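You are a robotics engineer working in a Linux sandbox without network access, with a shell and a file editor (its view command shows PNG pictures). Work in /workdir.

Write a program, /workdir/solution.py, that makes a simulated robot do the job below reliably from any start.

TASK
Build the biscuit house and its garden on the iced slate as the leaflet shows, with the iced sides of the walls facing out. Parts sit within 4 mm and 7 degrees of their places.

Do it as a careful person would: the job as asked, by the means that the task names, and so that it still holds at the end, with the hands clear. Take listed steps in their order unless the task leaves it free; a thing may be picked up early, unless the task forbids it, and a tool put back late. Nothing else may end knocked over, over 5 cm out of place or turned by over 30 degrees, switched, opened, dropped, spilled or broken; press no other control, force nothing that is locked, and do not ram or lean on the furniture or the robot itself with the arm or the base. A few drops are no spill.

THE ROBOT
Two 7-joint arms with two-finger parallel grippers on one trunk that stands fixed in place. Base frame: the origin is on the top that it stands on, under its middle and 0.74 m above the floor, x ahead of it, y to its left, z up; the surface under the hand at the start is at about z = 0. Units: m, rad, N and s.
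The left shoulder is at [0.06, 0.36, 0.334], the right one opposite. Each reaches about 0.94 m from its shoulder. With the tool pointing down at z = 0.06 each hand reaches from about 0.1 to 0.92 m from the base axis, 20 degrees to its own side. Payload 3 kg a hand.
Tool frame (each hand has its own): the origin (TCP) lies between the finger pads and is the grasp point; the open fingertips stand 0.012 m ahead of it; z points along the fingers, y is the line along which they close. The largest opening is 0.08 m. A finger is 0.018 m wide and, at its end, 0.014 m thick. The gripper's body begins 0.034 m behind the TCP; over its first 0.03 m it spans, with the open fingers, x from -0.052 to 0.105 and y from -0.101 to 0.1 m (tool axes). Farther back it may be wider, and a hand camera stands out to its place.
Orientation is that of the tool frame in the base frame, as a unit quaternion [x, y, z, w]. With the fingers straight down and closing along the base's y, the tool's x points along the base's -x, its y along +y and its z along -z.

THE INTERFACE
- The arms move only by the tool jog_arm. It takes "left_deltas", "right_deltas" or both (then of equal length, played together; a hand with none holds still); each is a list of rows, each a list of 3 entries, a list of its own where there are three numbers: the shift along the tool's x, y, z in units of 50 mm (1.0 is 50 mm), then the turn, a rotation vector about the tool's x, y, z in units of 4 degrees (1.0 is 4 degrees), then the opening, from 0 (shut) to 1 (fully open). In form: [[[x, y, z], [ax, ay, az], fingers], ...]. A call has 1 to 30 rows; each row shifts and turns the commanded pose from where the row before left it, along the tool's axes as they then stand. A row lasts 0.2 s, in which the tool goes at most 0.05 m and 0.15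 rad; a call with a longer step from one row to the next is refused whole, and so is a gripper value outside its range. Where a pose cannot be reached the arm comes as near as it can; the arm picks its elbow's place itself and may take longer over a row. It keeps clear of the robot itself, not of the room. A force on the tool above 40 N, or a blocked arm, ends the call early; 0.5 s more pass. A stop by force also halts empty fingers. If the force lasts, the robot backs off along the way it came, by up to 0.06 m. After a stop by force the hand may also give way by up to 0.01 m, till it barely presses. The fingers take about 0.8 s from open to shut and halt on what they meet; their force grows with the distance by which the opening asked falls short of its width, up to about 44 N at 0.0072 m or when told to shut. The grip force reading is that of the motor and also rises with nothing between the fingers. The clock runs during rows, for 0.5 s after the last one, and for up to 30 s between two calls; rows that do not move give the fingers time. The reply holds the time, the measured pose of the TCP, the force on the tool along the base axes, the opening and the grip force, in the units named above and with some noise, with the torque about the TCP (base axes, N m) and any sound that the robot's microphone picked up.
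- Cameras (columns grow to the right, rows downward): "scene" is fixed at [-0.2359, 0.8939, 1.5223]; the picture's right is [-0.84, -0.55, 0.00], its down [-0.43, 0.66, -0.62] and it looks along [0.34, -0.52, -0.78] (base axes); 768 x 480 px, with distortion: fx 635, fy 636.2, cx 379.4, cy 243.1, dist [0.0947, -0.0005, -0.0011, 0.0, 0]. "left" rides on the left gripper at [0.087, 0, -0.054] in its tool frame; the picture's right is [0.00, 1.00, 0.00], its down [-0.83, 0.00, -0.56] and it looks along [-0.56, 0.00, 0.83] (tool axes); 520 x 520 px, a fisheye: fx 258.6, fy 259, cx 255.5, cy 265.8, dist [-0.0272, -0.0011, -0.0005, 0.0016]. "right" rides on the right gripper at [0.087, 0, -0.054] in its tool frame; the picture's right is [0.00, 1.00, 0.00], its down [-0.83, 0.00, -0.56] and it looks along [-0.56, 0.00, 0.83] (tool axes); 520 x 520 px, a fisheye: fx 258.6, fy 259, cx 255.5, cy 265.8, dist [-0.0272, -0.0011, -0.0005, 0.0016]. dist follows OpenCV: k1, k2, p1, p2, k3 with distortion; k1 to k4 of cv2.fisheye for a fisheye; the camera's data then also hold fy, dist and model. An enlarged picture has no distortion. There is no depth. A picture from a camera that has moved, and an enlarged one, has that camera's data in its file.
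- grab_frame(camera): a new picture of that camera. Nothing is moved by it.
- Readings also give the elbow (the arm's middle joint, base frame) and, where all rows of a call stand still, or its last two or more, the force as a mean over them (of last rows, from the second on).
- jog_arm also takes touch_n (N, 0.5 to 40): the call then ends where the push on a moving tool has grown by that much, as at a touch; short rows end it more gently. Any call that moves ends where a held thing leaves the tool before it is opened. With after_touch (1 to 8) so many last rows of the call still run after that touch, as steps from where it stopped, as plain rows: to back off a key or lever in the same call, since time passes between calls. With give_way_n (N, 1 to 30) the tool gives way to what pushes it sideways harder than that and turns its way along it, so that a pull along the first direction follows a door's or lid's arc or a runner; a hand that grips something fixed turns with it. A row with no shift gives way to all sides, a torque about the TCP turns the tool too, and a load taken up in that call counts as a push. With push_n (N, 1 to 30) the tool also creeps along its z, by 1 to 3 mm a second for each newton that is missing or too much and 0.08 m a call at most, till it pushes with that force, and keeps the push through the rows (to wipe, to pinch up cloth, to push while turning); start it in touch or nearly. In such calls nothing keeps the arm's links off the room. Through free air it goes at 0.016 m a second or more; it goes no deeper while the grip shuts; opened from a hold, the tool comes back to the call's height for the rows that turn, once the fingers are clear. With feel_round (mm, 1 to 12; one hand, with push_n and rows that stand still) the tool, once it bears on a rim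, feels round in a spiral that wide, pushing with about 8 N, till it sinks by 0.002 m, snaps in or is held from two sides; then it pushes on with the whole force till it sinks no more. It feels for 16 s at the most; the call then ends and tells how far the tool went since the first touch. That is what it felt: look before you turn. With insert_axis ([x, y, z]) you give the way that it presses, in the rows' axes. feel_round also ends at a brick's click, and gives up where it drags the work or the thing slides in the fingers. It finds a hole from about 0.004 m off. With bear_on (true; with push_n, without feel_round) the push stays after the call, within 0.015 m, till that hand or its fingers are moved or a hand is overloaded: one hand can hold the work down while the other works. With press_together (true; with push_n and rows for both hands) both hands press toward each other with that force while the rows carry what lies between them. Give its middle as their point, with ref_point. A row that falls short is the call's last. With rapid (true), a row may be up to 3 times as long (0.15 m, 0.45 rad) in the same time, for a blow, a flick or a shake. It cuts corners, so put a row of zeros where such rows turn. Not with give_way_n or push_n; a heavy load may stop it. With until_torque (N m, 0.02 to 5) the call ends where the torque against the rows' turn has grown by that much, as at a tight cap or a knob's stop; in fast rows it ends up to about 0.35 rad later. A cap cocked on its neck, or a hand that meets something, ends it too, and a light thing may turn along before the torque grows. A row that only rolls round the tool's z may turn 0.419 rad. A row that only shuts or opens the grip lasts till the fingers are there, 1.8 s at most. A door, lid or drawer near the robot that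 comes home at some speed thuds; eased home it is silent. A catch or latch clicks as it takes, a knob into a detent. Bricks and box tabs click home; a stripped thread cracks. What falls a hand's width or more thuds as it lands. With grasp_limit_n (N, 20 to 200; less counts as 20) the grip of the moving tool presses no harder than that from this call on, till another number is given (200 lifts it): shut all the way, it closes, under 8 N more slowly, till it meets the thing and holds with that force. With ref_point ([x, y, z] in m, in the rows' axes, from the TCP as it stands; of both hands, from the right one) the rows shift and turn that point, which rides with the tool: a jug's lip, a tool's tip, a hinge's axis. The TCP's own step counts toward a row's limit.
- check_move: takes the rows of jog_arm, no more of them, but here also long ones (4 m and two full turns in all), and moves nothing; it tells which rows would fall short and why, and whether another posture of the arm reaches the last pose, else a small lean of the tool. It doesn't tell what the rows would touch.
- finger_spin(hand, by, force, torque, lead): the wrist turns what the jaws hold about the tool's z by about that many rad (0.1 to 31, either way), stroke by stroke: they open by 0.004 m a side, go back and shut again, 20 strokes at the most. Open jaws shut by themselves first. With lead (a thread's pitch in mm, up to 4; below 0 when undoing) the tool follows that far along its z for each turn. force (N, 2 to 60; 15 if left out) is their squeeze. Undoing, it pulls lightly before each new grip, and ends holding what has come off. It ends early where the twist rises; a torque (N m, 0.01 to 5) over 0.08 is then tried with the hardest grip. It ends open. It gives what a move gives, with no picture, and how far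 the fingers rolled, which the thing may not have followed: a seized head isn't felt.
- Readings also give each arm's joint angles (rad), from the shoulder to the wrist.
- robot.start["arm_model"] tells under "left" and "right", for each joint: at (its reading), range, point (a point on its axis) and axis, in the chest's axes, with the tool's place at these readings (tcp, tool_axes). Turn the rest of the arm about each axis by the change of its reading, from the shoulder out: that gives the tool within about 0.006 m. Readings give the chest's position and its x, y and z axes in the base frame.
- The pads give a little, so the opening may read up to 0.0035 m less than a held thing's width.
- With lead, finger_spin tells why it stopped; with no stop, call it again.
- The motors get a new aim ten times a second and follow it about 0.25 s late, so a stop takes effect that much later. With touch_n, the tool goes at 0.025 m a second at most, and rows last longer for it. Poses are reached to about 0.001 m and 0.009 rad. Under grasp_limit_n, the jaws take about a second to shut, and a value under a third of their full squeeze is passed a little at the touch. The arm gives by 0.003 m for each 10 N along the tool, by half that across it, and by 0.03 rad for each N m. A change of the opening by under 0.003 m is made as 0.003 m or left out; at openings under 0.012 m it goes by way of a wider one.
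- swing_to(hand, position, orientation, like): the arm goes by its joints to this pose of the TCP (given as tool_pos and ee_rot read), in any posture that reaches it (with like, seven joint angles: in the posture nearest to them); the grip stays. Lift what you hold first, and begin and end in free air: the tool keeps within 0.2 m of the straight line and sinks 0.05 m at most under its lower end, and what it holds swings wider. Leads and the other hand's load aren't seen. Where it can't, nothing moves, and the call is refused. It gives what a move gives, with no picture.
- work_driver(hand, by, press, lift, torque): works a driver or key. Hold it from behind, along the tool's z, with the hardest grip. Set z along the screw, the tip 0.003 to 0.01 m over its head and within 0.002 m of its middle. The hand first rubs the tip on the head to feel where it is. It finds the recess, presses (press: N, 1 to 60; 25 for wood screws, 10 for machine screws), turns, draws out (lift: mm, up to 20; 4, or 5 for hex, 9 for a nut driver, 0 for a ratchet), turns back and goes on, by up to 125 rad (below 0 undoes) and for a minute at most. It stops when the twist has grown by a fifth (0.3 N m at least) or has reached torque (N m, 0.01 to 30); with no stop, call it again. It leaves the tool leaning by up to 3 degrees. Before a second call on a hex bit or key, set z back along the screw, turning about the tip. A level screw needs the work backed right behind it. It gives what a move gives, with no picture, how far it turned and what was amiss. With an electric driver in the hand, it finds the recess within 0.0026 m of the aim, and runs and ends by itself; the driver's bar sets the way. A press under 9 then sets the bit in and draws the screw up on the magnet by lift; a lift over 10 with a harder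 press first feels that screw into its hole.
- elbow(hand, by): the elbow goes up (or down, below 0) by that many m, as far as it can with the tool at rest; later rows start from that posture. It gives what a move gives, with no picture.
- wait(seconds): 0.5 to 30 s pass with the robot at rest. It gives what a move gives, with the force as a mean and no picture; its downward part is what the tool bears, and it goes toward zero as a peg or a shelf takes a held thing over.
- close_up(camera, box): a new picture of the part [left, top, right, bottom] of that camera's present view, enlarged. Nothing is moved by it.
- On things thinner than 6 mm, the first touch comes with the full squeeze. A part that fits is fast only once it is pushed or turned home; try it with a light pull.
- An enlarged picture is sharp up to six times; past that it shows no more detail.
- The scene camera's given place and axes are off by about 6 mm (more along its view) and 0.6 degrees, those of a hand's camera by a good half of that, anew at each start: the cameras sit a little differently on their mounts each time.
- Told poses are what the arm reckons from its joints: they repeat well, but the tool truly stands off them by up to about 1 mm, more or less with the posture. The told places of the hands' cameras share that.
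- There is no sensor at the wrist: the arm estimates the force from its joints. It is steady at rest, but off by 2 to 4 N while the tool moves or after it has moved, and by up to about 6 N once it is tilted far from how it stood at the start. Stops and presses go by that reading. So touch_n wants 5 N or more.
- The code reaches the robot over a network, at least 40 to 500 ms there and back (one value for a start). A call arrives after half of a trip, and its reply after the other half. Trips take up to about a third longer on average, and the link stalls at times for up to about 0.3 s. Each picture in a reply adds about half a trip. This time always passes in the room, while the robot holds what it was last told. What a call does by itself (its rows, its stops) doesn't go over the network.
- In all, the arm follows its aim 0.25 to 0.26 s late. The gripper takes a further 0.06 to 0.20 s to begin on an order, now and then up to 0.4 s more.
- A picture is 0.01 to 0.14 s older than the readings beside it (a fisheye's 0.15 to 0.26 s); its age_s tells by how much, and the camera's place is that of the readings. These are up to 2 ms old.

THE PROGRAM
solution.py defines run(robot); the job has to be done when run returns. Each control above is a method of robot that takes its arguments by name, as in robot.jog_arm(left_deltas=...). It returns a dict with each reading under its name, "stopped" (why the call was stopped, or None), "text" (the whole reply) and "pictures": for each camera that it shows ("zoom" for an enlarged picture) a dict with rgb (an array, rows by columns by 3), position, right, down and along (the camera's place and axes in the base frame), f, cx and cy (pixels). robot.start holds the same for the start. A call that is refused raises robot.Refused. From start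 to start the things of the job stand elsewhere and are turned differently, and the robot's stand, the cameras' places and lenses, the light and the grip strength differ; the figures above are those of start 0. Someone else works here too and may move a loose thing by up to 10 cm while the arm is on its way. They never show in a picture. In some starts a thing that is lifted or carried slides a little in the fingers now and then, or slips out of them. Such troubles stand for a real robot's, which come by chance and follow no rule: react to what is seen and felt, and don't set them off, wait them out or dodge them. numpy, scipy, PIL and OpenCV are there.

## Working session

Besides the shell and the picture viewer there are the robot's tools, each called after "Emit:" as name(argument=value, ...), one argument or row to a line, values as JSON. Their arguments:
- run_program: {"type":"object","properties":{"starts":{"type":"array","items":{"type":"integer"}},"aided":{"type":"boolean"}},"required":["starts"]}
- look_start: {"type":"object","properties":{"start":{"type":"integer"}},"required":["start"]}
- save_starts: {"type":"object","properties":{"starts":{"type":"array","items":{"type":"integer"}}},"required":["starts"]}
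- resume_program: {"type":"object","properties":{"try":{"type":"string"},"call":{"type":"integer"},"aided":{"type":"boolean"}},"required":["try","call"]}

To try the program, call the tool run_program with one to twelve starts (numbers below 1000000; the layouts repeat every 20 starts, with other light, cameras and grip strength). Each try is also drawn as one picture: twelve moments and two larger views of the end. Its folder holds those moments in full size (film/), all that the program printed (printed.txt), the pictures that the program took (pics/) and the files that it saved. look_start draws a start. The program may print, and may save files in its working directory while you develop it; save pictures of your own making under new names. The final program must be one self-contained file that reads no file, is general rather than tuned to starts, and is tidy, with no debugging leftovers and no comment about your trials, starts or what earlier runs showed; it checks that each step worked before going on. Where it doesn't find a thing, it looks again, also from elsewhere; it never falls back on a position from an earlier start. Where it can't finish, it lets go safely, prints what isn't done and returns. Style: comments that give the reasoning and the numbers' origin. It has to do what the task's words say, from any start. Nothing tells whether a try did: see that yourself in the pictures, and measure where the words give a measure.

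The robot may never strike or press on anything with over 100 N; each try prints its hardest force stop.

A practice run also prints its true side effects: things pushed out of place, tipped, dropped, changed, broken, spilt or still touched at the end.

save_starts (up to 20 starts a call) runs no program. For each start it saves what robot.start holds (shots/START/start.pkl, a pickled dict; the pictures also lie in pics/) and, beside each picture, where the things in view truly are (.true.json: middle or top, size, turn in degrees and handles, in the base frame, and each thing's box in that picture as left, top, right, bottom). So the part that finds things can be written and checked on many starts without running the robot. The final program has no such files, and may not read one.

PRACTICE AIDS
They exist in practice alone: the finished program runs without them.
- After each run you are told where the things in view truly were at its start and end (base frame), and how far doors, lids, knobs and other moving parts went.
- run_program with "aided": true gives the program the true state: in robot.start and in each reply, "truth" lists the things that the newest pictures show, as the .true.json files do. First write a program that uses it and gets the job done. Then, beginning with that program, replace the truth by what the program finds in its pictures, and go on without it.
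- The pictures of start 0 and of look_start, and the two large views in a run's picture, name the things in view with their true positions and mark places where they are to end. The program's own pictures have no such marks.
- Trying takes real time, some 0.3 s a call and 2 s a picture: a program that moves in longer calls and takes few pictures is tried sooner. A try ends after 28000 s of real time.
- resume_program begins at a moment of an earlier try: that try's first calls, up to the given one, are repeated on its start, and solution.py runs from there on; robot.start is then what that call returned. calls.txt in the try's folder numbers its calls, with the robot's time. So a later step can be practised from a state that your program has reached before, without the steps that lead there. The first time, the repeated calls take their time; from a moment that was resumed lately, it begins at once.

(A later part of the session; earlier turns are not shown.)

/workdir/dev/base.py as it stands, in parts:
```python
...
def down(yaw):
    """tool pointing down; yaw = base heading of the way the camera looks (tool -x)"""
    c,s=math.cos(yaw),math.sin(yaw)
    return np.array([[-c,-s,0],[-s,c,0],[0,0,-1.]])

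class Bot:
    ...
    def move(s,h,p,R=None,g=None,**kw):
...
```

```bash
cd /workdir/runs/003_start0; ls -R . | head -60; cut -c1-400 printed.txt; cat calls.txt | cut -c1-300
```

```text
.:
calls.txt
film
film.png
pics
printed.txt
solution.py

./film:
00_0s.png
01_0s.png
02_0s.png
03_5s.png
04_5s.png
05_5s.png
06_5s.png
07_5s.png
08_5s.png
09_7s.png
10_7s.png
11_7s.png

./pics:
000_left.json
000_left.png
000_right.json
000_right.png
000_scene.json
000_scene.png
003_left.json
003_left.png
004_zoom.json
004_zoom.png
005_zoom.json
005_zoom.png
006_zoom.json
006_zoom.png
007_zoom.json
007_zoom.png
010_left.json
010_left.png
/workdir/runs/003_start0 True
dict_keys(['stopped', 'text', 'clock', 'left_tool_pos', 'left_ee_rot', 'left_ft_force', 'left_moment', 'left_finger_gap', 'left_finger_force', 'left_joint angles', 'left_elbow', 'right_tool_pos', 'right_ee_rot', 'right_ft_force', 'right_moment', 'right_finger_gap', 'right_finger_force', 'right_joint angles', 'right_elbow', 'chest position', 'chest axes', 'truth', 'pictures', 'arm_model'])
move left [0.5  0.1  0.33] err [ 0.4 -1.2 -0.3] rot [0. 0. 0.] None 2.2 []
move left [0.5  0.32 0.3 ] err [ 0.7 -1.1  0.7] rot [-0.28  0.02 -0.3 ] None 3.9 []
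clock: 3.9
left_tool_pos: [0.5007, 0.3189, 0.3007]
left_ee_rot: [0.002, 0.975, -0.003, 0.223]
left_ft_force: [0.4, -1.6, -0.7]
left_moment: [0.21, 0.28, -0.15]
left_finger_gap: 0.08
left_finger_force: 0.1
left_joint angles: [0.188, -0.445, -0.113, 2.773, -0.209, 0.37, 0.251]
left_elbow: [0.0008, 0.381, 0.6549]
right_tool_pos: [0.4551, -0.4417, 0.3074]
right_ee_rot: [0.0, 1.0, 0.0, 0.0]
right_ft_force: [-0.2, -0.1, -0.2]
right_moment: [-0.09, 0.17, -0.06]
right_finger_gap: 0.08
right_finger_force: 0.1
right_joint angles: [-0.222, -0.412, 0.017, 2.564, 0.009, 0.99, -0.211]
right_elbow: [0.0109, -0.3482, 0.6569]
left joints allow a turn about the tool's z of: [4.538, -2.793]
chest position: [0.0002, 0.0, 0.3339]
chest axes: [[1.0, 0.0001, 0.0], [-0.0001, 1.0, 0.0], [0.0, 0.0, 1.0]]
taken
1.77 times; it has an f, cx and cy of its own {'position': array([0.4002, 0.3196, 0.3119]), 'right': array([ 2.6e-03,  1.0e+00, -8.0e-04]), 'down': array([ 5.035e-01, -6.000e-04,  8.640e-01]), 'along': array([ 0.864 , -0.0027, -0.5035]), 'f': 457.7, 'cx': 482.2, 'cy': 601.7, 'age_s': 0.192, 'rgb': (520, 520, 3)}
1.71 times; it has an f, cx and cy of its own {'position': array([0.4002, 0.3195, 0.312 ]), 'right': array([ 2.4e-03,  1.0e+00, -7.0e-04]), 'down': array([ 5.037e-01, -6.000e-04,  8.639e-01]), 'along': array([ 0.8639, -0.0024, -0.5037]), 'f': 441.2, 'cx': 16.2, 'cy': 598.8, 'age_s': 0.167, 'rgb': (520, 520, 3)}
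2.68 times; it has an f, cx and cy of its own {'position': array([0.4002, 0.3194, 0.312 ]), 'right': array([ 2.5e-03,  1.0e+00, -7.0e-04]), 'down': array([ 5.038e-01, -6.000e-04,  8.638e-01]), 'along': array([ 0.8638, -0.0025, -0.5038]), 'f': 693.8, 'cx': 507.3, 'cy': 280.4, 'age_s': 0.188, 'rgb': (520, 520, 3)}
2.60 times; it has an f, cx and cy of its own {'position': array([0.4002, 0.3194, 0.312 ]), 'right': array([ 2.6e-03,  1.0e+00, -7.0e-04]), 'down': array([ 5.039e-01, -6.000e-04,  8.638e-01]), 'along': array([ 0.8638, -0.0026, -0.5039]), 'f': 672.9, 'cx': -12.0, 'cy': 280.2, 'age_s': 0.172, 'rgb': (520, 520, 3)}
move left [0.4  0.32 0.25] err [ 0.6 -1.1  0.5] rot [ 0.11 -0.11 -0.11] None 6.5 []
[{'name': 'iced slate', 'centre': [0.339, -0.046, 0.014], 'size': [0.26, 0.2, 0.028], 'yaw': -84.0, 'tilt': 0, 'foot_top_z': [0.0, 0.028]}, {'name': 'door gable', 'centre': [0.395, 0.302, 0.054], 'size': [0.14, 0.007, 0.088], 'yaw': -90.0, 'tilt': 0, 'foot_top_z': [0.01, 0.098]}, {'name': 'biscuit wall', 'centre': [0.395, 0.173, 0.036], 'size': [0.092, 0.007, 0.052], 'yaw': -90.0, 'tilt': 0, 'foot
1 2.2 s jog_arm
2 3.9 s jog_arm
3 4.0 s grab_frame
4 4.3 s close_up
5 4.5 s close_up
6 4.8 s close_up
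7 5.0 s close_up
8 6.5 s jog_arm
9 6.7 s grab_frame
```

View /workdir/runs/003_start0/film.png

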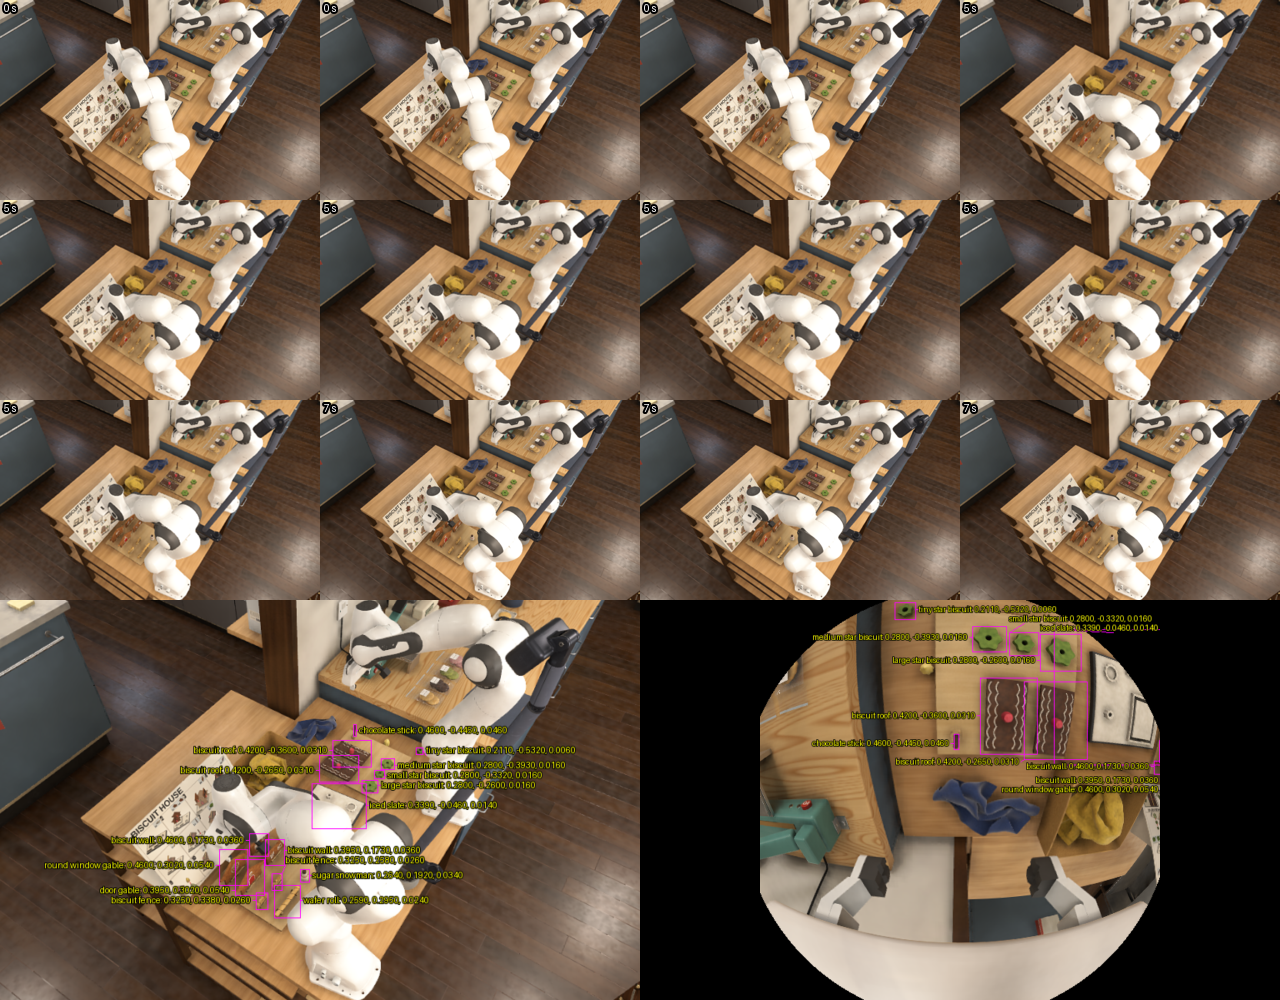

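```bash
cd /workdir; cat > dev/mont.py <<'EOF'
import sys
from PIL import Image, ImageDraw
def mont(files,out,cols=3,rot=0,size=None):
    ims=[Image.open(f).convert('RGB') for f in files]
    if rot: ims=[i.rotate(rot) for i in ims]
    if size: ims=[i.resize((size,int(size*i.height/i.width)),Image.LANCZOS) for i in ims]
    w=max(i.width for i in ims);h=max(i.height for i in ims)
    rows=(len(ims)+cols-1)//cols
    m=Image.new('RGB',(w*min(cols,len(ims)),h*rows))
    for k,i in enumerate(ims):
        m.paste(i,((k%cols)*w,(k//cols)*h))
        ImageDraw.Draw(m).text(((k%cols)*w+3,(k//cols)*h+3),'/'.join(files[k].split('/')[-3:]).replace('pics/',''),fill=(255,255,0))
    m.save(out)
if __name__=='__main__':
    import argparse
    a=argparse.ArgumentParser();a.add_argument('f',nargs='+');a.add_argument('-c',type=int,default=3);a.add_argument('-r',type=int,default=0);a.add_argument('-s',type=int);a.add_argument('-o',default='/workdir/pics/m.png')
    a=a.parse_args();mont(a.f,a.o,a.c,a.r,a.s)
EOF
cd runs/003_start0/pics; python3 /workdir/dev/mont.py 003_left.png 005_zoom.png 004_zoom.png 010_left.png 007_zoom.png 006_zoom.png -r 180
```

```text
(no output)
```

View /workdir/pics/m.png

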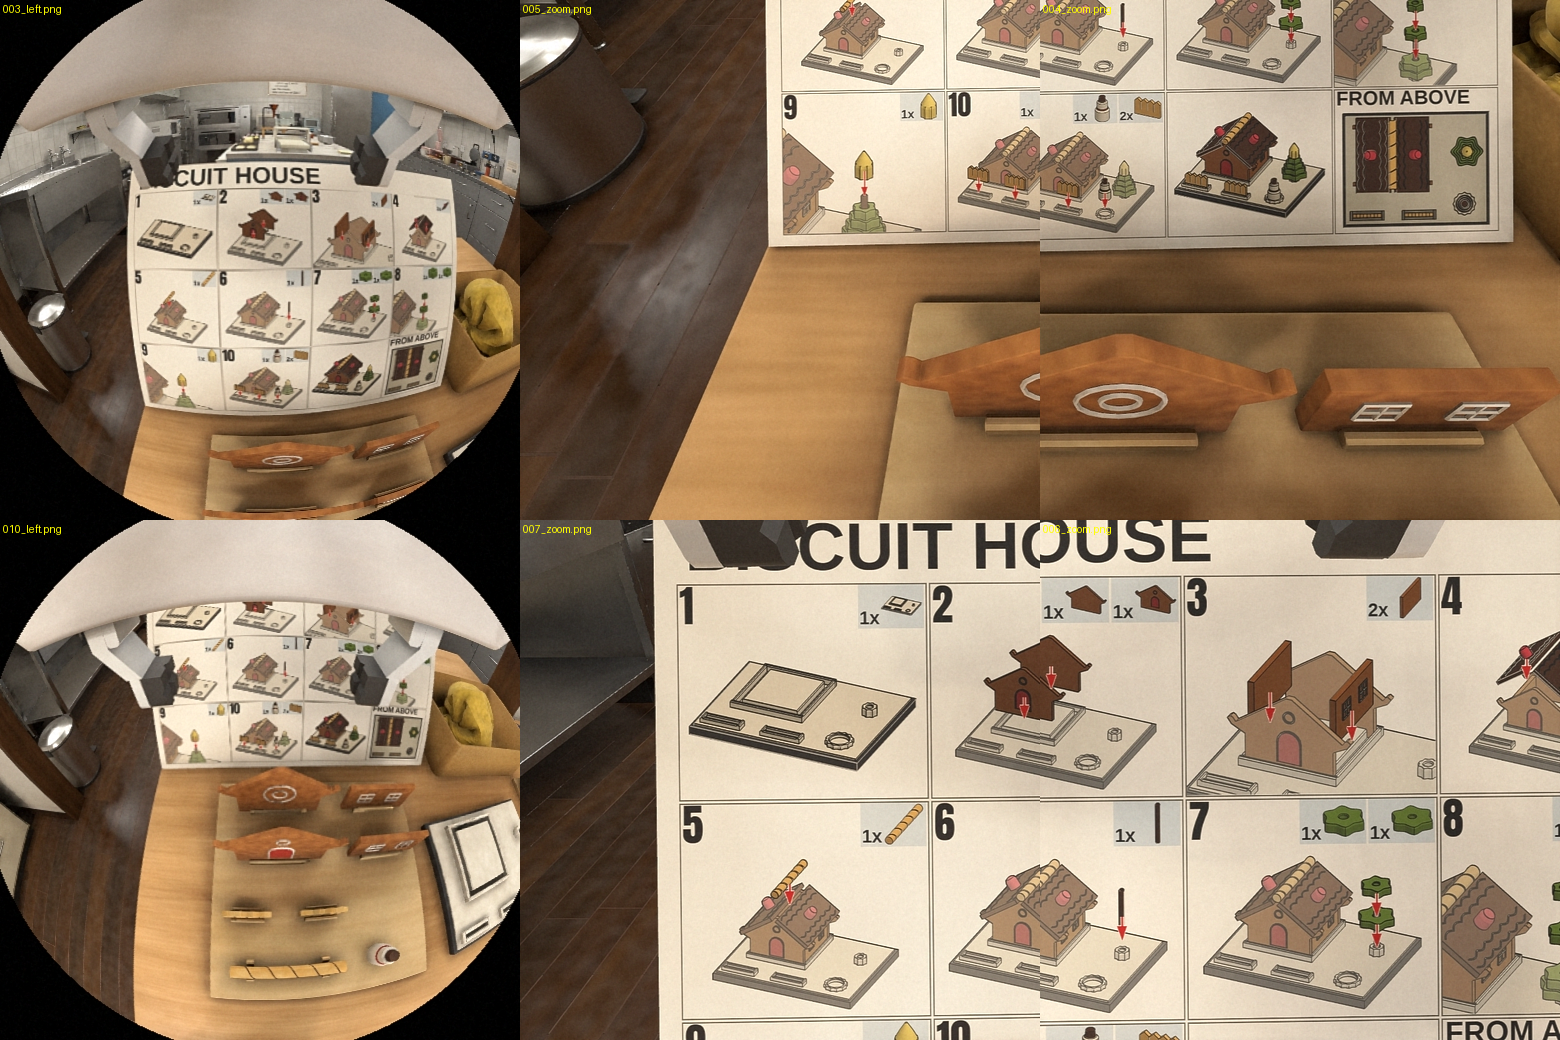

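```bash
cd /workdir; cat >> dev/base.py <<'EOF'

def project(pic,P):
    P=np.asarray(P,float)
    d=P-np.asarray(pic['position'])
    x,y,z=d@np.asarray(pic['right']),d@np.asarray(pic['down']),d@np.asarray(pic['along'])
    f=pic['f'];fy=pic.get('fy',f)
    if pic.get('model')=='fisheye':
        r=np.hypot(x,y)+1e-12;t=np.arctan2(r,z);k=pic['dist']
        td=t*(1+k[0]*t**2+k[1]*t**4+k[2]*t**6+k[3]*t**8)
        u,v=td*x/r,td*y/r
    else:
        u,v=x/z,y/z
        if pic.get('model')=='radial':
            k1,k2,p1,p2,k3=pic['dist'];r2=u*u+v*v;a=1+k1*r2+k2*r2*r2+k3*r2**3
            u,v=u*a+2*p1*u*v+p2*(r2+2*u*u),v*a+p1*(r2+2*v*v)+2*p2*u*v
    return np.stack([f*u+pic['cx'],fy*v+pic['cy']],-1)

def aim(target,dist,yaw,pitch):
    """tool pose that puts the camera at dist from target, looking along heading yaw, pitched down by pitch (deg)"""
    tilt=math.radians(pitch)-math.atan2(.83,.56)
    R=Rot.from_rotvec([0,0,yaw]).as_matrix()@Rot.from_rotvec([0,tilt,0]).as_matrix()@down(0)
    along=R@np.array([-.56,0,.83]);along/=np.linalg.norm(along)
    c=np.array(target)-along*dist
    return c-R@np.array([.087,0,-.054]),R

def campic(b,h):
    p=dict(b.r.start['pictures'][h]);s=b.r.start
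    R0=Rot.from_quat(s[h+'_ee_rot']).as_matrix();R1=Rot.from_quat(b.last[h+'_ee_rot']).as_matrix()
    T=R1@R0.T
    p['position']=np.array(b.last[h+'_tool_pos'])+T@(p['position']-np.array(s[h+'_tool_pos']))
    for k in('right','down','along'):p[k]=T@p[k]
    return p

def zoom(b,h,P,rad,name=None):
    p=campic(b,h);c=project(p,P);d=np.linalg.norm(np.array(P)-p['position'])
    w=max(rad/d*p['f'],20)
    box=[int(max(0,c[0]-w)),int(max(0,c[1]-w)),int(min(520,c[0]+w)),int(min(520,c[1]+w))]
    r=b.r.close_up(camera=h,box=box)
    z=r['pictures']['zoom']
    print('zoom',name,box,r['text'],z['f'])
    if name:
        cv2.imwrite(name+'.png',z['rgb'][...,::-1]);pickle.dump(z,open(name+'.pkl','wb'))
    return z
EOF
cat > dev/e2.py <<'EOF'
def run(robot):
    b=Bot(robot)
    R=Rot.from_rotvec([0,-0.45,0]).as_matrix()@down(0)
    b.move('left',[0.5,0.1,0.33])
    r=b.move('left',[0.50,0.26,0.28],R)
    r=robot.grab_frame(camera='left')
    p=r['pictures']['left']
    P0=json.load(open('/workdir/runs/003_start0/pics/003_left.json'))
    # panels: ray from the earlier picture onto the sheet
    for n,(u,v) in dict(p4=(425,230),p5=(175,305),p8=(420,300),p10=(265,375),pf=(350,370),pa=(417,368),p3=(350,230)).items():
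        u,v=519-u,519-v
        x,y=(u-P0['cx'])/P0['f'],(v-P0['cy'])/P0['f'];t=math.hypot(x,y);t*=1+.0272*t*t
        d=math.sin(t)*(x*np.array(P0['right'])+y*np.array(P0['down']))/math.hypot(x,y)+math.cos(t)*np.array(P0['along'])
        nrm=np.array([.8,0,-.6]);s=(np.array([.54,0,0])-P0['position'])@nrm/(d@nrm)
        zoom(b,'left',P0['position']+s*d,0.06,n)
    def view(h,n,T,dist,yaw,pitch,rad):
        p,R=aim(T,dist,math.radians(yaw),pitch)
        b.move(h,p,R);b.last=robot.wait(seconds=0.5)
        zoom(b,h,T,rad,n)
    view('left','gable',[0.395,0.302,0.054],0.22,0,45,0.08)
    view('left','gable2',[0.46,0.302,0.054],0.22,0,56,0.08)
    view('left','wall',[0.395,0.173,0.036],0.22,0,50,0.06)
    view('left','fence',[0.325,0.258,0.026],0.22,0,56,0.04)
    view('left','roll',[0.259,0.295,0.024],0.22,0,80,0.07)
    view('left','snow',[0.264,0.192,0.034],0.22,-60,40,0.04)
    b.move('left',[0.3,0.15,0.25],down(-1))
    view('left','slate',[0.339,-0.046,0.014],0.3,-84,85,0.15)
    view('left','slate2',[0.339,-0.046,0.014],0.3,-84,45,0.15)
    b.move('left',[0.3,0.3,0.3],down(-.5))
    view('right','roof',[0.42,-0.265,0.03],0.22,0,80,0.075)
    view('right','roof2',[0.42,-0.265,0.03],0.22,0,35,0.06)
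    view('right','stick',[0.46,-0.445,0.046],0.22,0,35,0.05)
    view('right','star',[0.28,-0.26,0.016],0.22,0,85,0.035)
    view('right','star2',[0.28,-0.26,0.016],0.22,60,45,0.035)
    view('right','tip',[0.34,-0.50,0.016],0.22,0,50,0.05)
import json
EOF
cat dev/base.py dev/e2.py > solution.py
```

```text
(no output)
```

Emit:
run_program(
  starts=[0],
)

```text
start 0: the program ran to its end; ended at 57 s after 54 calls; force stops 1, the hardest at 101 N; side effects: none; picture: runs/004_start0/film.png
truly, at the start (base frame, m): iced slate middle [0.339, -0.046, 0.014], turned -84.0 degrees; door gable middle [0.395, 0.302, 0.054], turned -90.0 degrees; biscuit wall middle [0.395, 0.173, 0.036], turned -90.0 degrees; biscuit roof middle [0.42, -0.265, 0.031], turned -90.0 degrees; biscuit fence middle [0.325, 0.338, 0.026], turned -90.0 degrees; round window gable middle [0.46, 0.302, 0.054], turned -90.0 degrees; biscuit wall middle [0.46, 0.173, 0.036], turned -90.0 degrees; biscuit roof middle [0.42, -0.36, 0.031], turned -90.0 degrees; biscuit fence middle [0.325, 0.258, 0.026], turned -90.0 degrees; wafer roll middle [0.259, 0.295, 0.024], turned 0.0 degrees; sugar snowman middle [0.264, 0.192, 0.034], turned 148.0 degrees; chocolate stick middle [0.46, -0.445, 0.046], turned -90.0 degrees; large star biscuit middle [0.28, -0.26, 0.016], turned -90.0 degrees; medium star biscuit middle [0.28, -0.393, 0.016], turned -90.0 degrees; small star biscuit middle [0.28, -0.332, 0.016], turned -90.0 degrees; tiny star biscuit middle [0.211, -0.532, 0.006], turned -131.0 degrees
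truly, at the end (base frame, m): iced slate middle [0.339, -0.046, 0.014], turned -84.0 degrees; door gable middle [0.395, 0.302, 0.054], turned -90.0 degrees; biscuit wall middle [0.395, 0.173, 0.036], turned -90.0 degrees; biscuit roof middle [0.42, -0.265, 0.031], turned -90.0 degrees; biscuit fence middle [0.325, 0.338, 0.026], turned -90.0 degrees; round window gable middle [0.46, 0.302, 0.054], turned -90.0 degrees; biscuit wall middle [0.46, 0.173, 0.036], turned -90.0 degrees; biscuit roof middle [0.42, -0.36, 0.031], turned -90.0 degrees; biscuit fence middle [0.325, 0.258, 0.026], turned -90.0 degrees; wafer roll middle [0.259, 0.295, 0.024], turned 0.0 degrees; sugar snowman middle [0.264, 0.192, 0.034], turned 148.0 degrees; chocolate stick middle [0.46, -0.445, 0.046], turned -90.0 degrees; large star biscuit middle [0.28, -0.26, 0.016], turned -90.0 degrees; medium star biscuit middle [0.28, -0.393, 0.016], turned -90.0 degrees; small star biscuit middle [0.28, -0.332, 0.016], turned -90.0 degrees; tiny star biscuit middle [0.211, -0.532, 0.006], turned -131.0 degrees
 and cy of its own 595.4
move left [0.3457 0.173  0.1599] err [32.4 -8.4 21.1] rot [ 0.   -2.95  0.  ] None 12.3 []
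zoom wall [193, 137, 337, 282] 3.16 times; it has an f, cx and cy of its own 817.4
move left [0.289  0.258  0.1544] err [32.9 -7.9 17.8] rot [-0.34 -3.1  -0.11] None 15.0 []
zoom fence [216, 162, 312, 258] 4.98 times; it has an f, cx and cy of its own 1286.6
move left [0.2783 0.295  0.1559] err [32.9 -7.7 17.2] rot [-0.38 -2.92 -0.15] None 17.7 []
zoom roll [186, 137, 343, 294] 2.89 times; it has an f, cx and cy of its own 746.6
move left [0.229  0.2526 0.1475] err [62.4 16.6 21.4] rot [11.68 18.7  34.63] None 20.5 []
zoom snow [127, 197, 217, 286] 4.87 times; it has an f, cx and cy of its own 1259.3
move left [0.3  0.15 0.25] err [137.3  68.8 -32.2] rot [11.47 18.8  34.57] None 23.6 []
move left [ 0.3415 -0.0696  0.2234] err [182.4 192.5 -65.7] rot [ 4.45 11.62 44.56] stopped in row 6 (left hand): the force on the tool passed its limit at 101 N (the readings are from after the stop); the commanded pose is now the measured one 26.5 []
zoom slate [0, 167, 188, 387] 0.71 times; it has an f, cx and cy of its own 183.0
move left [0.3268 0.0698 0.1897] err [ 82.8 142.3 -42.2] rot [ 4.49 11.23 44.98] None 29.7 []
zoom slate2 [0, 182, 190, 393] 0.74 times; it has an f, cx and cy of its own 191.4
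move left [0.3 0.3 0.3] err [-44.8  55.7  -7.2] rot [ 4.69 11.21 44.91] None 33.4 []
move right [ 0.4393 -0.265   0.1619] err [-0.  -0.7  0.1] rot [ 0.09  0.01 -0.14] None 36.0 []
zoom roof [169, 176, 345, 353] 2.68 times; it has an f, cx and cy of its own 694.2
move right [ 0.3404 -0.265   0.1369] err [ 0.1  0.3 -1. ] rot [-0.04 -0.32  0.23] None 43.0 []
zoom roof2 [185, 193, 327, 335] 3.45 times; it has an f, cx and cy of its own 893.4
move right [ 0.3804 -0.445   0.1529] err [ 0.4  0.8 -1. ] rot [ 0.02 -0.21 -0.11] None 46.8 []
zoom stick [197, 205, 315, 323] 4.23 times; it has an f, cx and cy of its own 1094.1
move right [ 0.3107 -0.26    0.1457] err [-0.1 -0.4 -0.3] rot [-0.41 -0.3   0.23] None 50.3 []
zoom star [215, 221, 298, 303] 6.13 times; it has an f, cx and cy of its own 1586.1
move right [ 0.2501 -0.3118  0.1351] err [29.1 23.9  3.9] rot [ -9.44  16.32 -26.38] None 53.7 []
zoom star2 [228, 221, 313, 307] 5.88 times; it has an f, cx and cy of its own 1521.4
move right [ 0.2907 -0.5     0.1399] err [-1.210e+01  2.103e+02 -2.000e-01] rot [ 1.45 14.31 32.36] None 55.9 []
zoom tip [0, 157, 67, 250] 2.15 times; it has an f, cx and cy of its own 555.1
```

```bash
cd /workdir/runs/004_start0; cut -c1-300 printed.txt | head -20; python3 /workdir/dev/mont.py p3.png p4.png p5.png p8.png p10.png pa.png -r 180
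```

```text
move left [0.5  0.1  0.33] err [-0.9 -0.2  0.1] rot [-0.11 -0.23  0.  ] None 1.4 []
move left [0.5  0.26 0.28] err [-0.1 -0.2  0.3] rot [-0.15 -0.34 -0.39] None 2.9 []
zoom p4 [81, 258, 171, 349] 3.89 times; it has an f, cx and cy of its own 1005.7
zoom p5 [344, 180, 437, 274] 3.63 times; it has an f, cx and cy of its own 937.5
zoom p8 [83, 180, 179, 275] 3.72 times; it has an f, cx and cy of its own 962.5
zoom p10 [254, 102, 355, 203] 3.65 times; it has an f, cx and cy of its own 943.6
zoom pf [162, 102, 263, 203] 3.69 times; it has an f, cx and cy of its own 955.2
zoom pa [87, 106, 178, 197] 3.18 times; it has an f, cx and cy of its own 822.1
zoom p3 [163, 253, 266, 355] 4.62 times; it has an f, cx and cy of its own 1193.8
move left [0.3351 0.302  0.1731] err [31.8 -8.4 20.2] rot [ 0.   -3.02  0.  ] None 7.0 []
zoom gable [166, 112, 362, 308] 2.15 times; it has an f, cx and cy of its own 556.1
move left [0.424  0.302  0.1824] err [31.7 -8.4 25.2] rot [-0.   -2.53 -0.11] None 9.5 []
zoom gable2 [171, 116, 357, 302] 2.30 times; it has an f, cx and cy of its own 595.4
move left [0.3457 0.173  0.1599] err [32.4 -8.4 21.1] rot [ 0.   -2.95  0.  ] None 12.3 []
zoom wall [193, 137, 337, 282] 3.16 times; it has an f, cx and cy of its own 817.4
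move left [0.289  0.258  0.1544] err [32.9 -7.9 17.8] rot [-0.34 -3.1  -0.11] None 15.0 []
zoom fence [216, 162, 312, 258] 4.98 times; it has an f, cx and cy of its own 1286.6
move left [0.2783 0.295  0.1559] err [32.9 -7.7 17.2] rot [-0.38 -2.92 -0.15] None 17.7 []
zoom roll [186, 137, 343, 294] 2.89 times; it has an f, cx and cy of its own 746.6
move left [0.229  0.2526 0.1475] err [62.4 16.6 21.4] rot [11.68 18.7  34.63] None 20.5 []
```

View /workdir/pics/m.png

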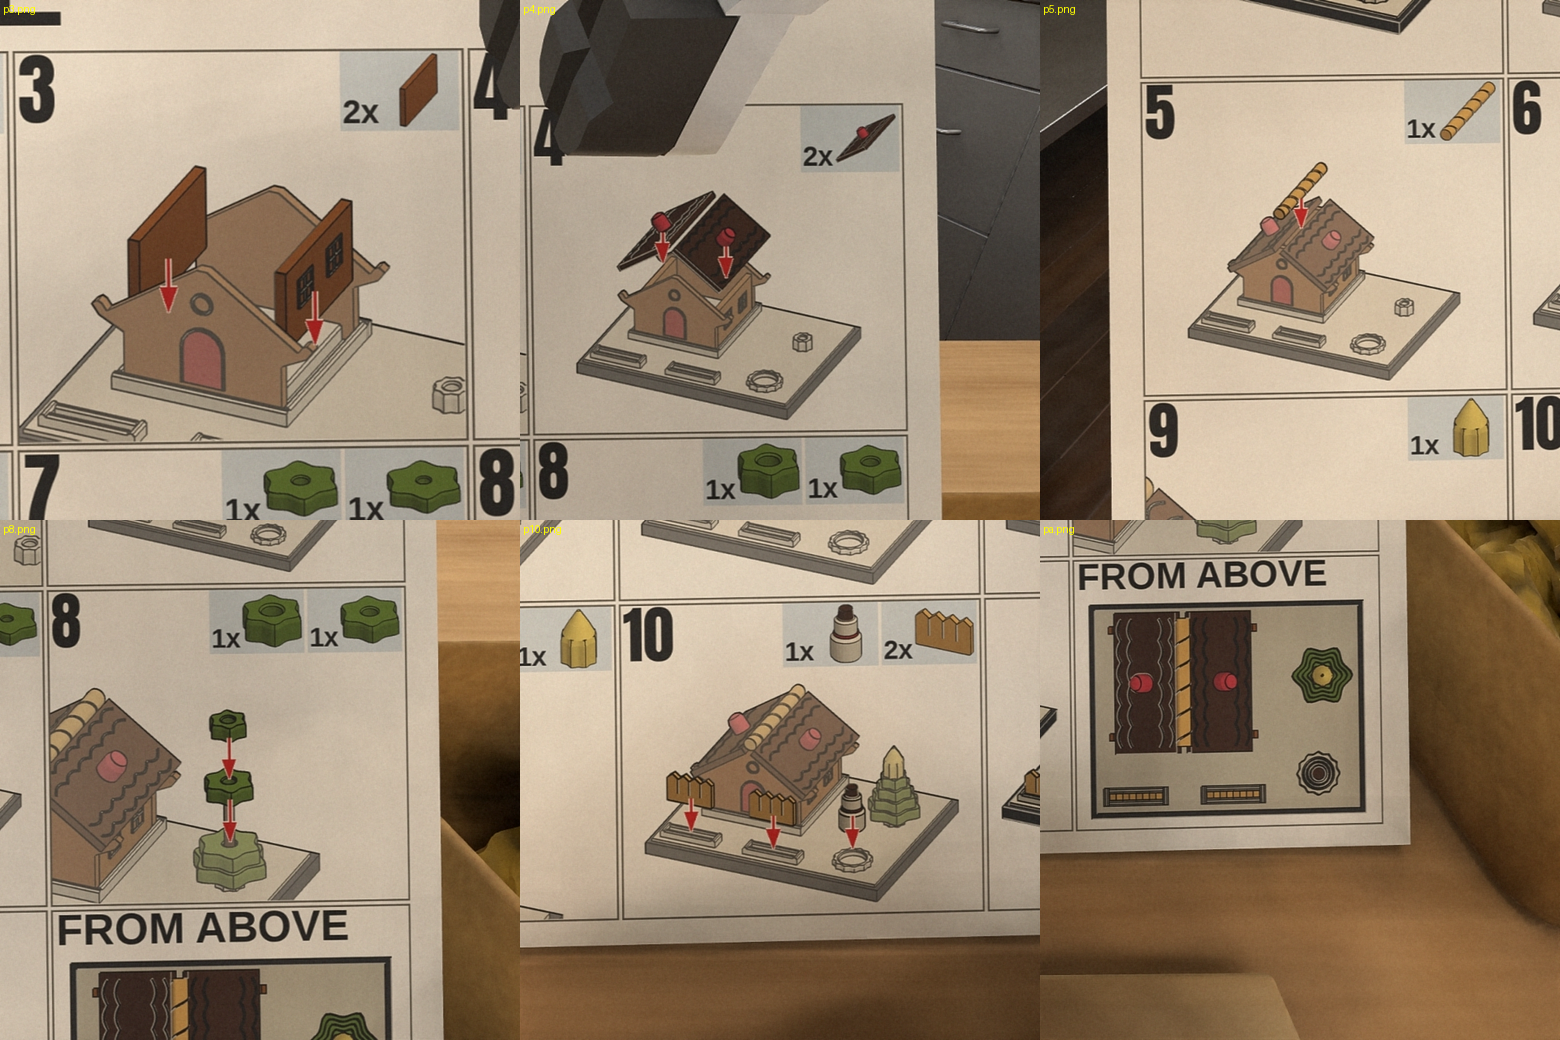

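```bash
cd /workdir/runs/004_start0; python3 /workdir/dev/mont.py gable.png gable2.png wall.png fence.png roll.png snow.png roof.png roof2.png stick.png star.png star2.png -r 180 -c 4 -s 400
```

```text
(no output)
```

View /workdir/pics/m.png

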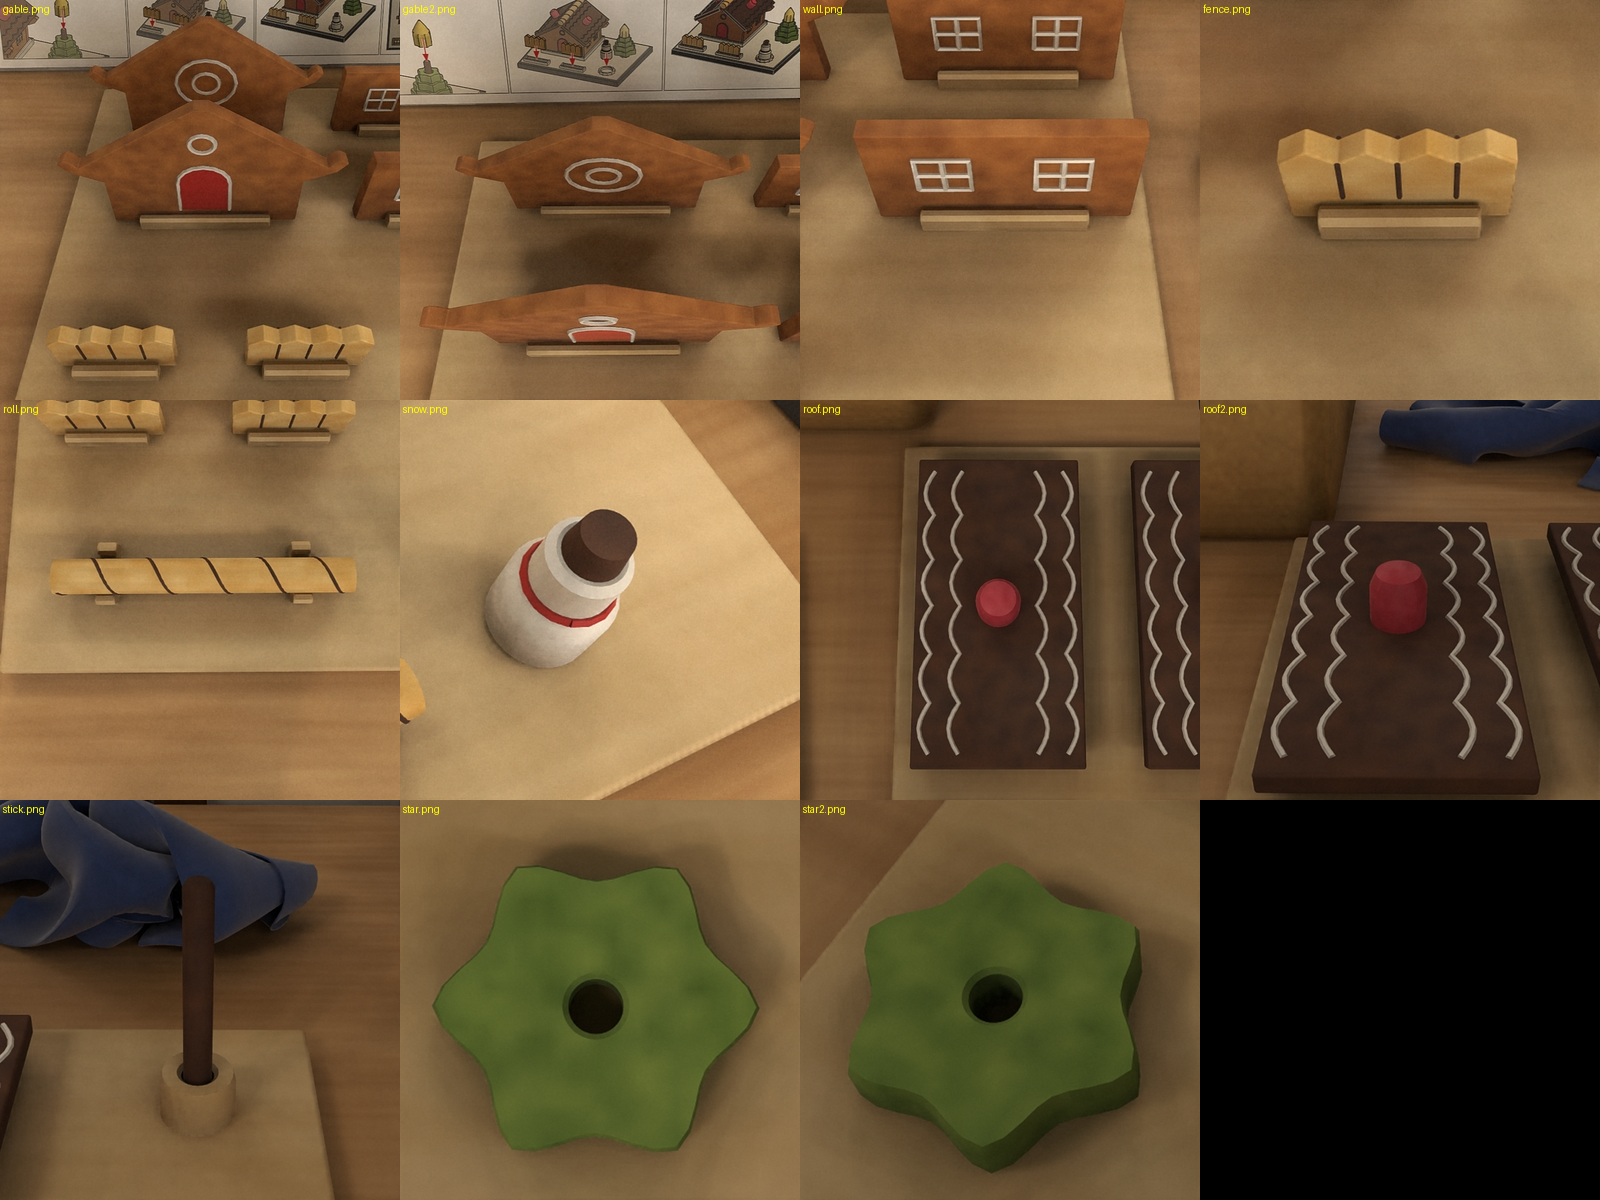

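```bash
cd /workdir; python3 - <<'EOF'
import pickle,numpy as np
from scipy.spatial.transform import Rotation as Rot
np.set_printoptions(precision=4,suppress=True,linewidth=150)
for s in [0,3,17]:
    st=pickle.load(open(f'shots/{s}/start.pkl','rb'))
    print(s,st['chest position'])
    for h in('left','right'):
        m=st['arm_model'][h]
        P=np.array(m['point']);A=np.array(m['axis']);q=np.array(m['at'])
        # unwind to zero
        pts=list(P)+[np.array(m['tcp'])];ax=list(A);T=np.array(m['tool_axes']).T
        for i in range(7):
            R=Rot.from_rotvec(-q[i]*ax[i]/np.linalg.norm(ax[i])).as_matrix()
            for j in range(i+1,8): pts[j]=pts[i]+R@(pts[j]-pts[i])
            for j in range(i+1,7): ax[j]=R@ax[j]
            T=R@T
        if s==0: print(h,np.array(pts),np.array(ax),T,sep='\n')
        else: print(h,pts[0],pts[-1])
        p=st['pictures'][h];R0=Rot.from_quat(st[h+'_ee_rot']).as_matrix()
        print(' cam in tool',R0.T@(p['position']-st[h+'_tool_pos']),R0.T@p['along'],R0.T@p['right'],p['f'],p['fy'],p['cx'],p['cy'],p['dist'])
for s in range(20):
    st=pickle.load(open(f'shots/{s}/start.pkl','rb'));p=st['pictures']['left'];q=st['pictures']['right']
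    print(s,p['f'],p['fy'],p['cx'],p['cy'],p['dist'],p['rgb'].shape,q['cx'],q['cy'],p['age_s'])
EOF
```

```text
0 [0.0002, 0.0, 0.3339]
left
[[ 0.06    0.36    0.    ]
 [ 0.06    0.36    0.    ]
 [ 0.06    0.36    0.316 ]
 [ 0.1425  0.36    0.316 ]
 [ 0.06    0.36    0.7001]
 [ 0.06    0.36    0.7001]
 [-0.028   0.3601  0.8071]
 [-0.028   0.3601  0.9071]]
[[ 0.      0.     -1.    ]
 [ 0.0001  1.      0.    ]
 [ 0.0001  0.     -1.    ]
 [ 0.0001  1.     -0.    ]
 [ 0.     -0.0001 -1.    ]
 [ 0.      1.0001 -0.0001]
 [-0.0001 -0.0001 -1.    ]]
[[ 1.      0.0001  0.0001]
 [-0.0001  1.      0.0001]
 [-0.0001 -0.0001  1.    ]]
 cam in tool [ 0.0856  0.0004 -0.0535] [-0.5618  0.0001  0.8273] [-0.0017  1.     -0.0013] 258.6 259.0 255.5 265.8 [-0.0272 -0.0011 -0.0005  0.0016]
right
[[ 0.06   -0.36    0.    ]
 [ 0.06   -0.36    0.    ]
 [ 0.06   -0.3601  0.316 ]
 [ 0.1425 -0.36    0.316 ]
 [ 0.06   -0.36    0.6999]
 [ 0.06   -0.36    0.6999]
 [-0.0279 -0.36    0.807 ]
 [-0.0279 -0.36    0.907 ]]
[[ 0.      0.      1.    ]
 [-0.      1.      0.    ]
 [-0.     -0.      1.    ]
 [-0.0001  1.     -0.    ]
 [ 0.0001  0.0001  1.    ]
 [ 0.      1.     -0.0001]
 [ 0.0002  0.0001  1.    ]]
[[ 1.     -0.      0.0002]
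 [ 0.      1.      0.0001]
 [-0.0002 -0.0001  1.    ]]
 cam in tool [ 0.0864 -0.0013 -0.0538] [-0.5615  0.0003  0.8275] [-0.0013  1.     -0.0012] 258.6 259.0 255.5 265.8 [-0.0272 -0.0011 -0.0005  0.0016]
3 [-0.0, -0.0001, 0.334]
left [0.06 0.36 0.  ] [-0.028  0.36   0.907]
 cam in tool [ 0.0856  0.0005 -0.0535] [-0.5628 -0.0005  0.8266] [0.0006 1.     0.0009] 258.6 259.0 255.5 265.8 [-0.0272 -0.0011 -0.0005  0.0016]
right [ 0.06 -0.36  0.  ] [-0.0279 -0.36    0.907 ]
 cam in tool [ 0.0864 -0.0011 -0.0539] [-0.5627  0.      0.8266] [0.0003 1.     0.0002] 258.6 259.0 255.5 265.8 [-0.0272 -0.0011 -0.0005  0.0016]
17 [0.0001, -0.0, 0.3339]
left [0.06 0.36 0.  ] [-0.0281  0.36    0.907 ]
 cam in tool [ 0.0857  0.0003 -0.0534] [-0.5633  0.0011  0.8263] [ 0.      1.     -0.0014] 258.6 259.0 255.5 265.8 [-0.0272 -0.0011 -0.0005  0.0016]
right [ 0.06 -0.36  0.  ] [-0.0279 -0.36    0.9072]
 cam in tool [ 0.0866 -0.0013 -0.0538] [-0.5631  0.0012  0.8263] [ 0.0003  1.     -0.0012] 258.6 259.0 255.5 265.8 [-0.0272 -0.0011 -0.0005  0.0016]
0 258.6 259.0 255.5 265.8 [-0.0272 -0.0011 -0.0005  0.0016] (520, 520, 3) 255.5 265.8 0.172
1 258.6 259.0 255.5 265.8 [-0.0272 -0.0011 -0.0005  0.0016] (520, 520, 3) 255.5 265.8 0.227
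2 258.6 259.0 255.5 265.8 [-0.0272 -0.0011 -0.0005  0.0016] (520, 520, 3) 255.5 265.8 0.217
3 258.6 259.0 255.5 265.8 [-0.0272 -0.0011 -0.0005  0.0016] (520, 520, 3) 255.5 265.8 0.233
4 258.6 259.0 255.5 265.8 [-0.0272 -0.0011 -0.0005  0.0016] (520, 520, 3) 255.5 265.8 0.178
5 258.6 259.0 255.5 265.8 [-0.0272 -0.0011 -0.0005  0.0016] (520, 520, 3) 255.5 265.8 0.25
6 258.6 259.0 255.5 265.8 [-0.0272 -0.0011 -0.0005  0.0016] (520, 520, 3) 255.5 265.8 0.182
7 258.6 259.0 255.5 265.8 [-0.0272 -0.0011 -0.0005  0.0016] (520, 520, 3) 255.5 265.8 0.208
8 258.6 259.0 255.5 265.8 [-0.0272 -0.0011 -0.0005  0.0016] (520, 520, 3) 255.5 265.8 0.194
9 258.6 259.0 255.5 265.8 [-0.0272 -0.0011 -0.0005  0.0016] (520, 520, 3) 255.5 265.8 0.158
10 258.6 259.0 255.5 265.8 [-0.0272 -0.0011 -0.0005  0.0016] (520, 520, 3) 255.5 265.8 0.222
11 258.6 259.0 255.5 265.8 [-0.0272 -0.0011 -0.0005  0.0016] (520, 520, 3) 255.5 265.8 0.176
12 258.6 259.0 255.5 265.8 [-0.0272 -0.0011 -0.0005  0.0016] (520, 520, 3) 255.5 265.8 0.192
13 258.6 259.0 255.5 265.8 [-0.0272 -0.0011 -0.0005  0.0016] (520, 520, 3) 255.5 265.8 0.175
14 258.6 259.0 255.5 265.8 [-0.0272 -0.0011 -0.0005  0.0016] (520, 520, 3) 255.5 265.8 0.229
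15 258.6 259.0 255.5 265.8 [-0.0272 -0.0011 -0.0005  0.0016] (520, 520, 3) 255.5 265.8 0.228
16 258.6 259.0 255.5 265.8 [-0.0272 -0.0011 -0.0005  0.0016] (520, 520, 3) 255.5 265.8 0.199
17 258.6 259.0 255.5 265.8 [-0.0272 -0.0011 -0.0005  0.0016] (520, 520, 3) 255.5 265.8 0.193
18 258.6 259.0 255.5 265.8 [-0.0272 -0.0011 -0.0005  0.0016] (520, 520, 3) 255.5 265.8 0.256
19 258.6 259.0 255.5 265.8 [-0.0272 -0.0011 -0.0005  0.0016] (520, 520, 3) 255.5 265.8 0.18
```

```bash
cd /workdir; cat > dev/e3.py <<'EOF'
import time
def run(robot):
    b=Bot(robot)
    def chk(h,poses,name):
        p0,R0=b.p[h],b.R[h];rows=[]
        for p,R in poses:
            p=np.array(p,float)
            rv=Rot.from_matrix(R0.T@R).as_rotvec()
            rows.append([list(map(float,R0.T@(p-p0)/0.05)),list(map(float,rv/math.radians(4))),1.0])
            p0,R0=p,R
        t=time.time()
        try:
            r=robot.check_move(**{h+'_deltas':rows});print(name,r['text'],[k for k in r if k not in('text',)] if name=='keys' else '',round(time.time()-t,2))
        except robot.Refused as e: print(name,'REFUSED',e)
    chk('right',[([0.4,-0.3,0.2],down(0))],'keys')
    for x,y in[(0.28,-0.35),(0.23,-0.393),(0.183,-0.427)]:
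        for yaw in(0,90,-90):
            chk('right',[([0.35,y,0.15],down(math.radians(yaw))),([x,y,0.15],down(math.radians(yaw))),([x,y,0.02],down(math.radians(yaw)))],f'R {x} {y} {yaw}')
    for x,y in[(0.259,0.395),(0.209,0.295)]:
        for yaw in(90,-90):
            chk('left',[([0.4,y,0.25],down(math.radians(yaw))),([x,y,0.15],down(math.radians(yaw))),([x,y,0.025],down(math.radians(yaw)))],f'L {x} {y} {yaw}')
    chk('right',[([0.35,-0.05,0.2],down(0))]+[([0.35,-0.05,0.2],down(math.radians(a))) for a in range(-20,-200,-20)],'yaw-')
    chk('right',[([0.35,-0.05,0.2],down(0))]+[([0.35,-0.05,0.2],down(math.radians(a))) for a in range(30,330,30)],'yaw+')
EOF
cat dev/base.py dev/e3.py > solution.py
```

```text
(no output)
```

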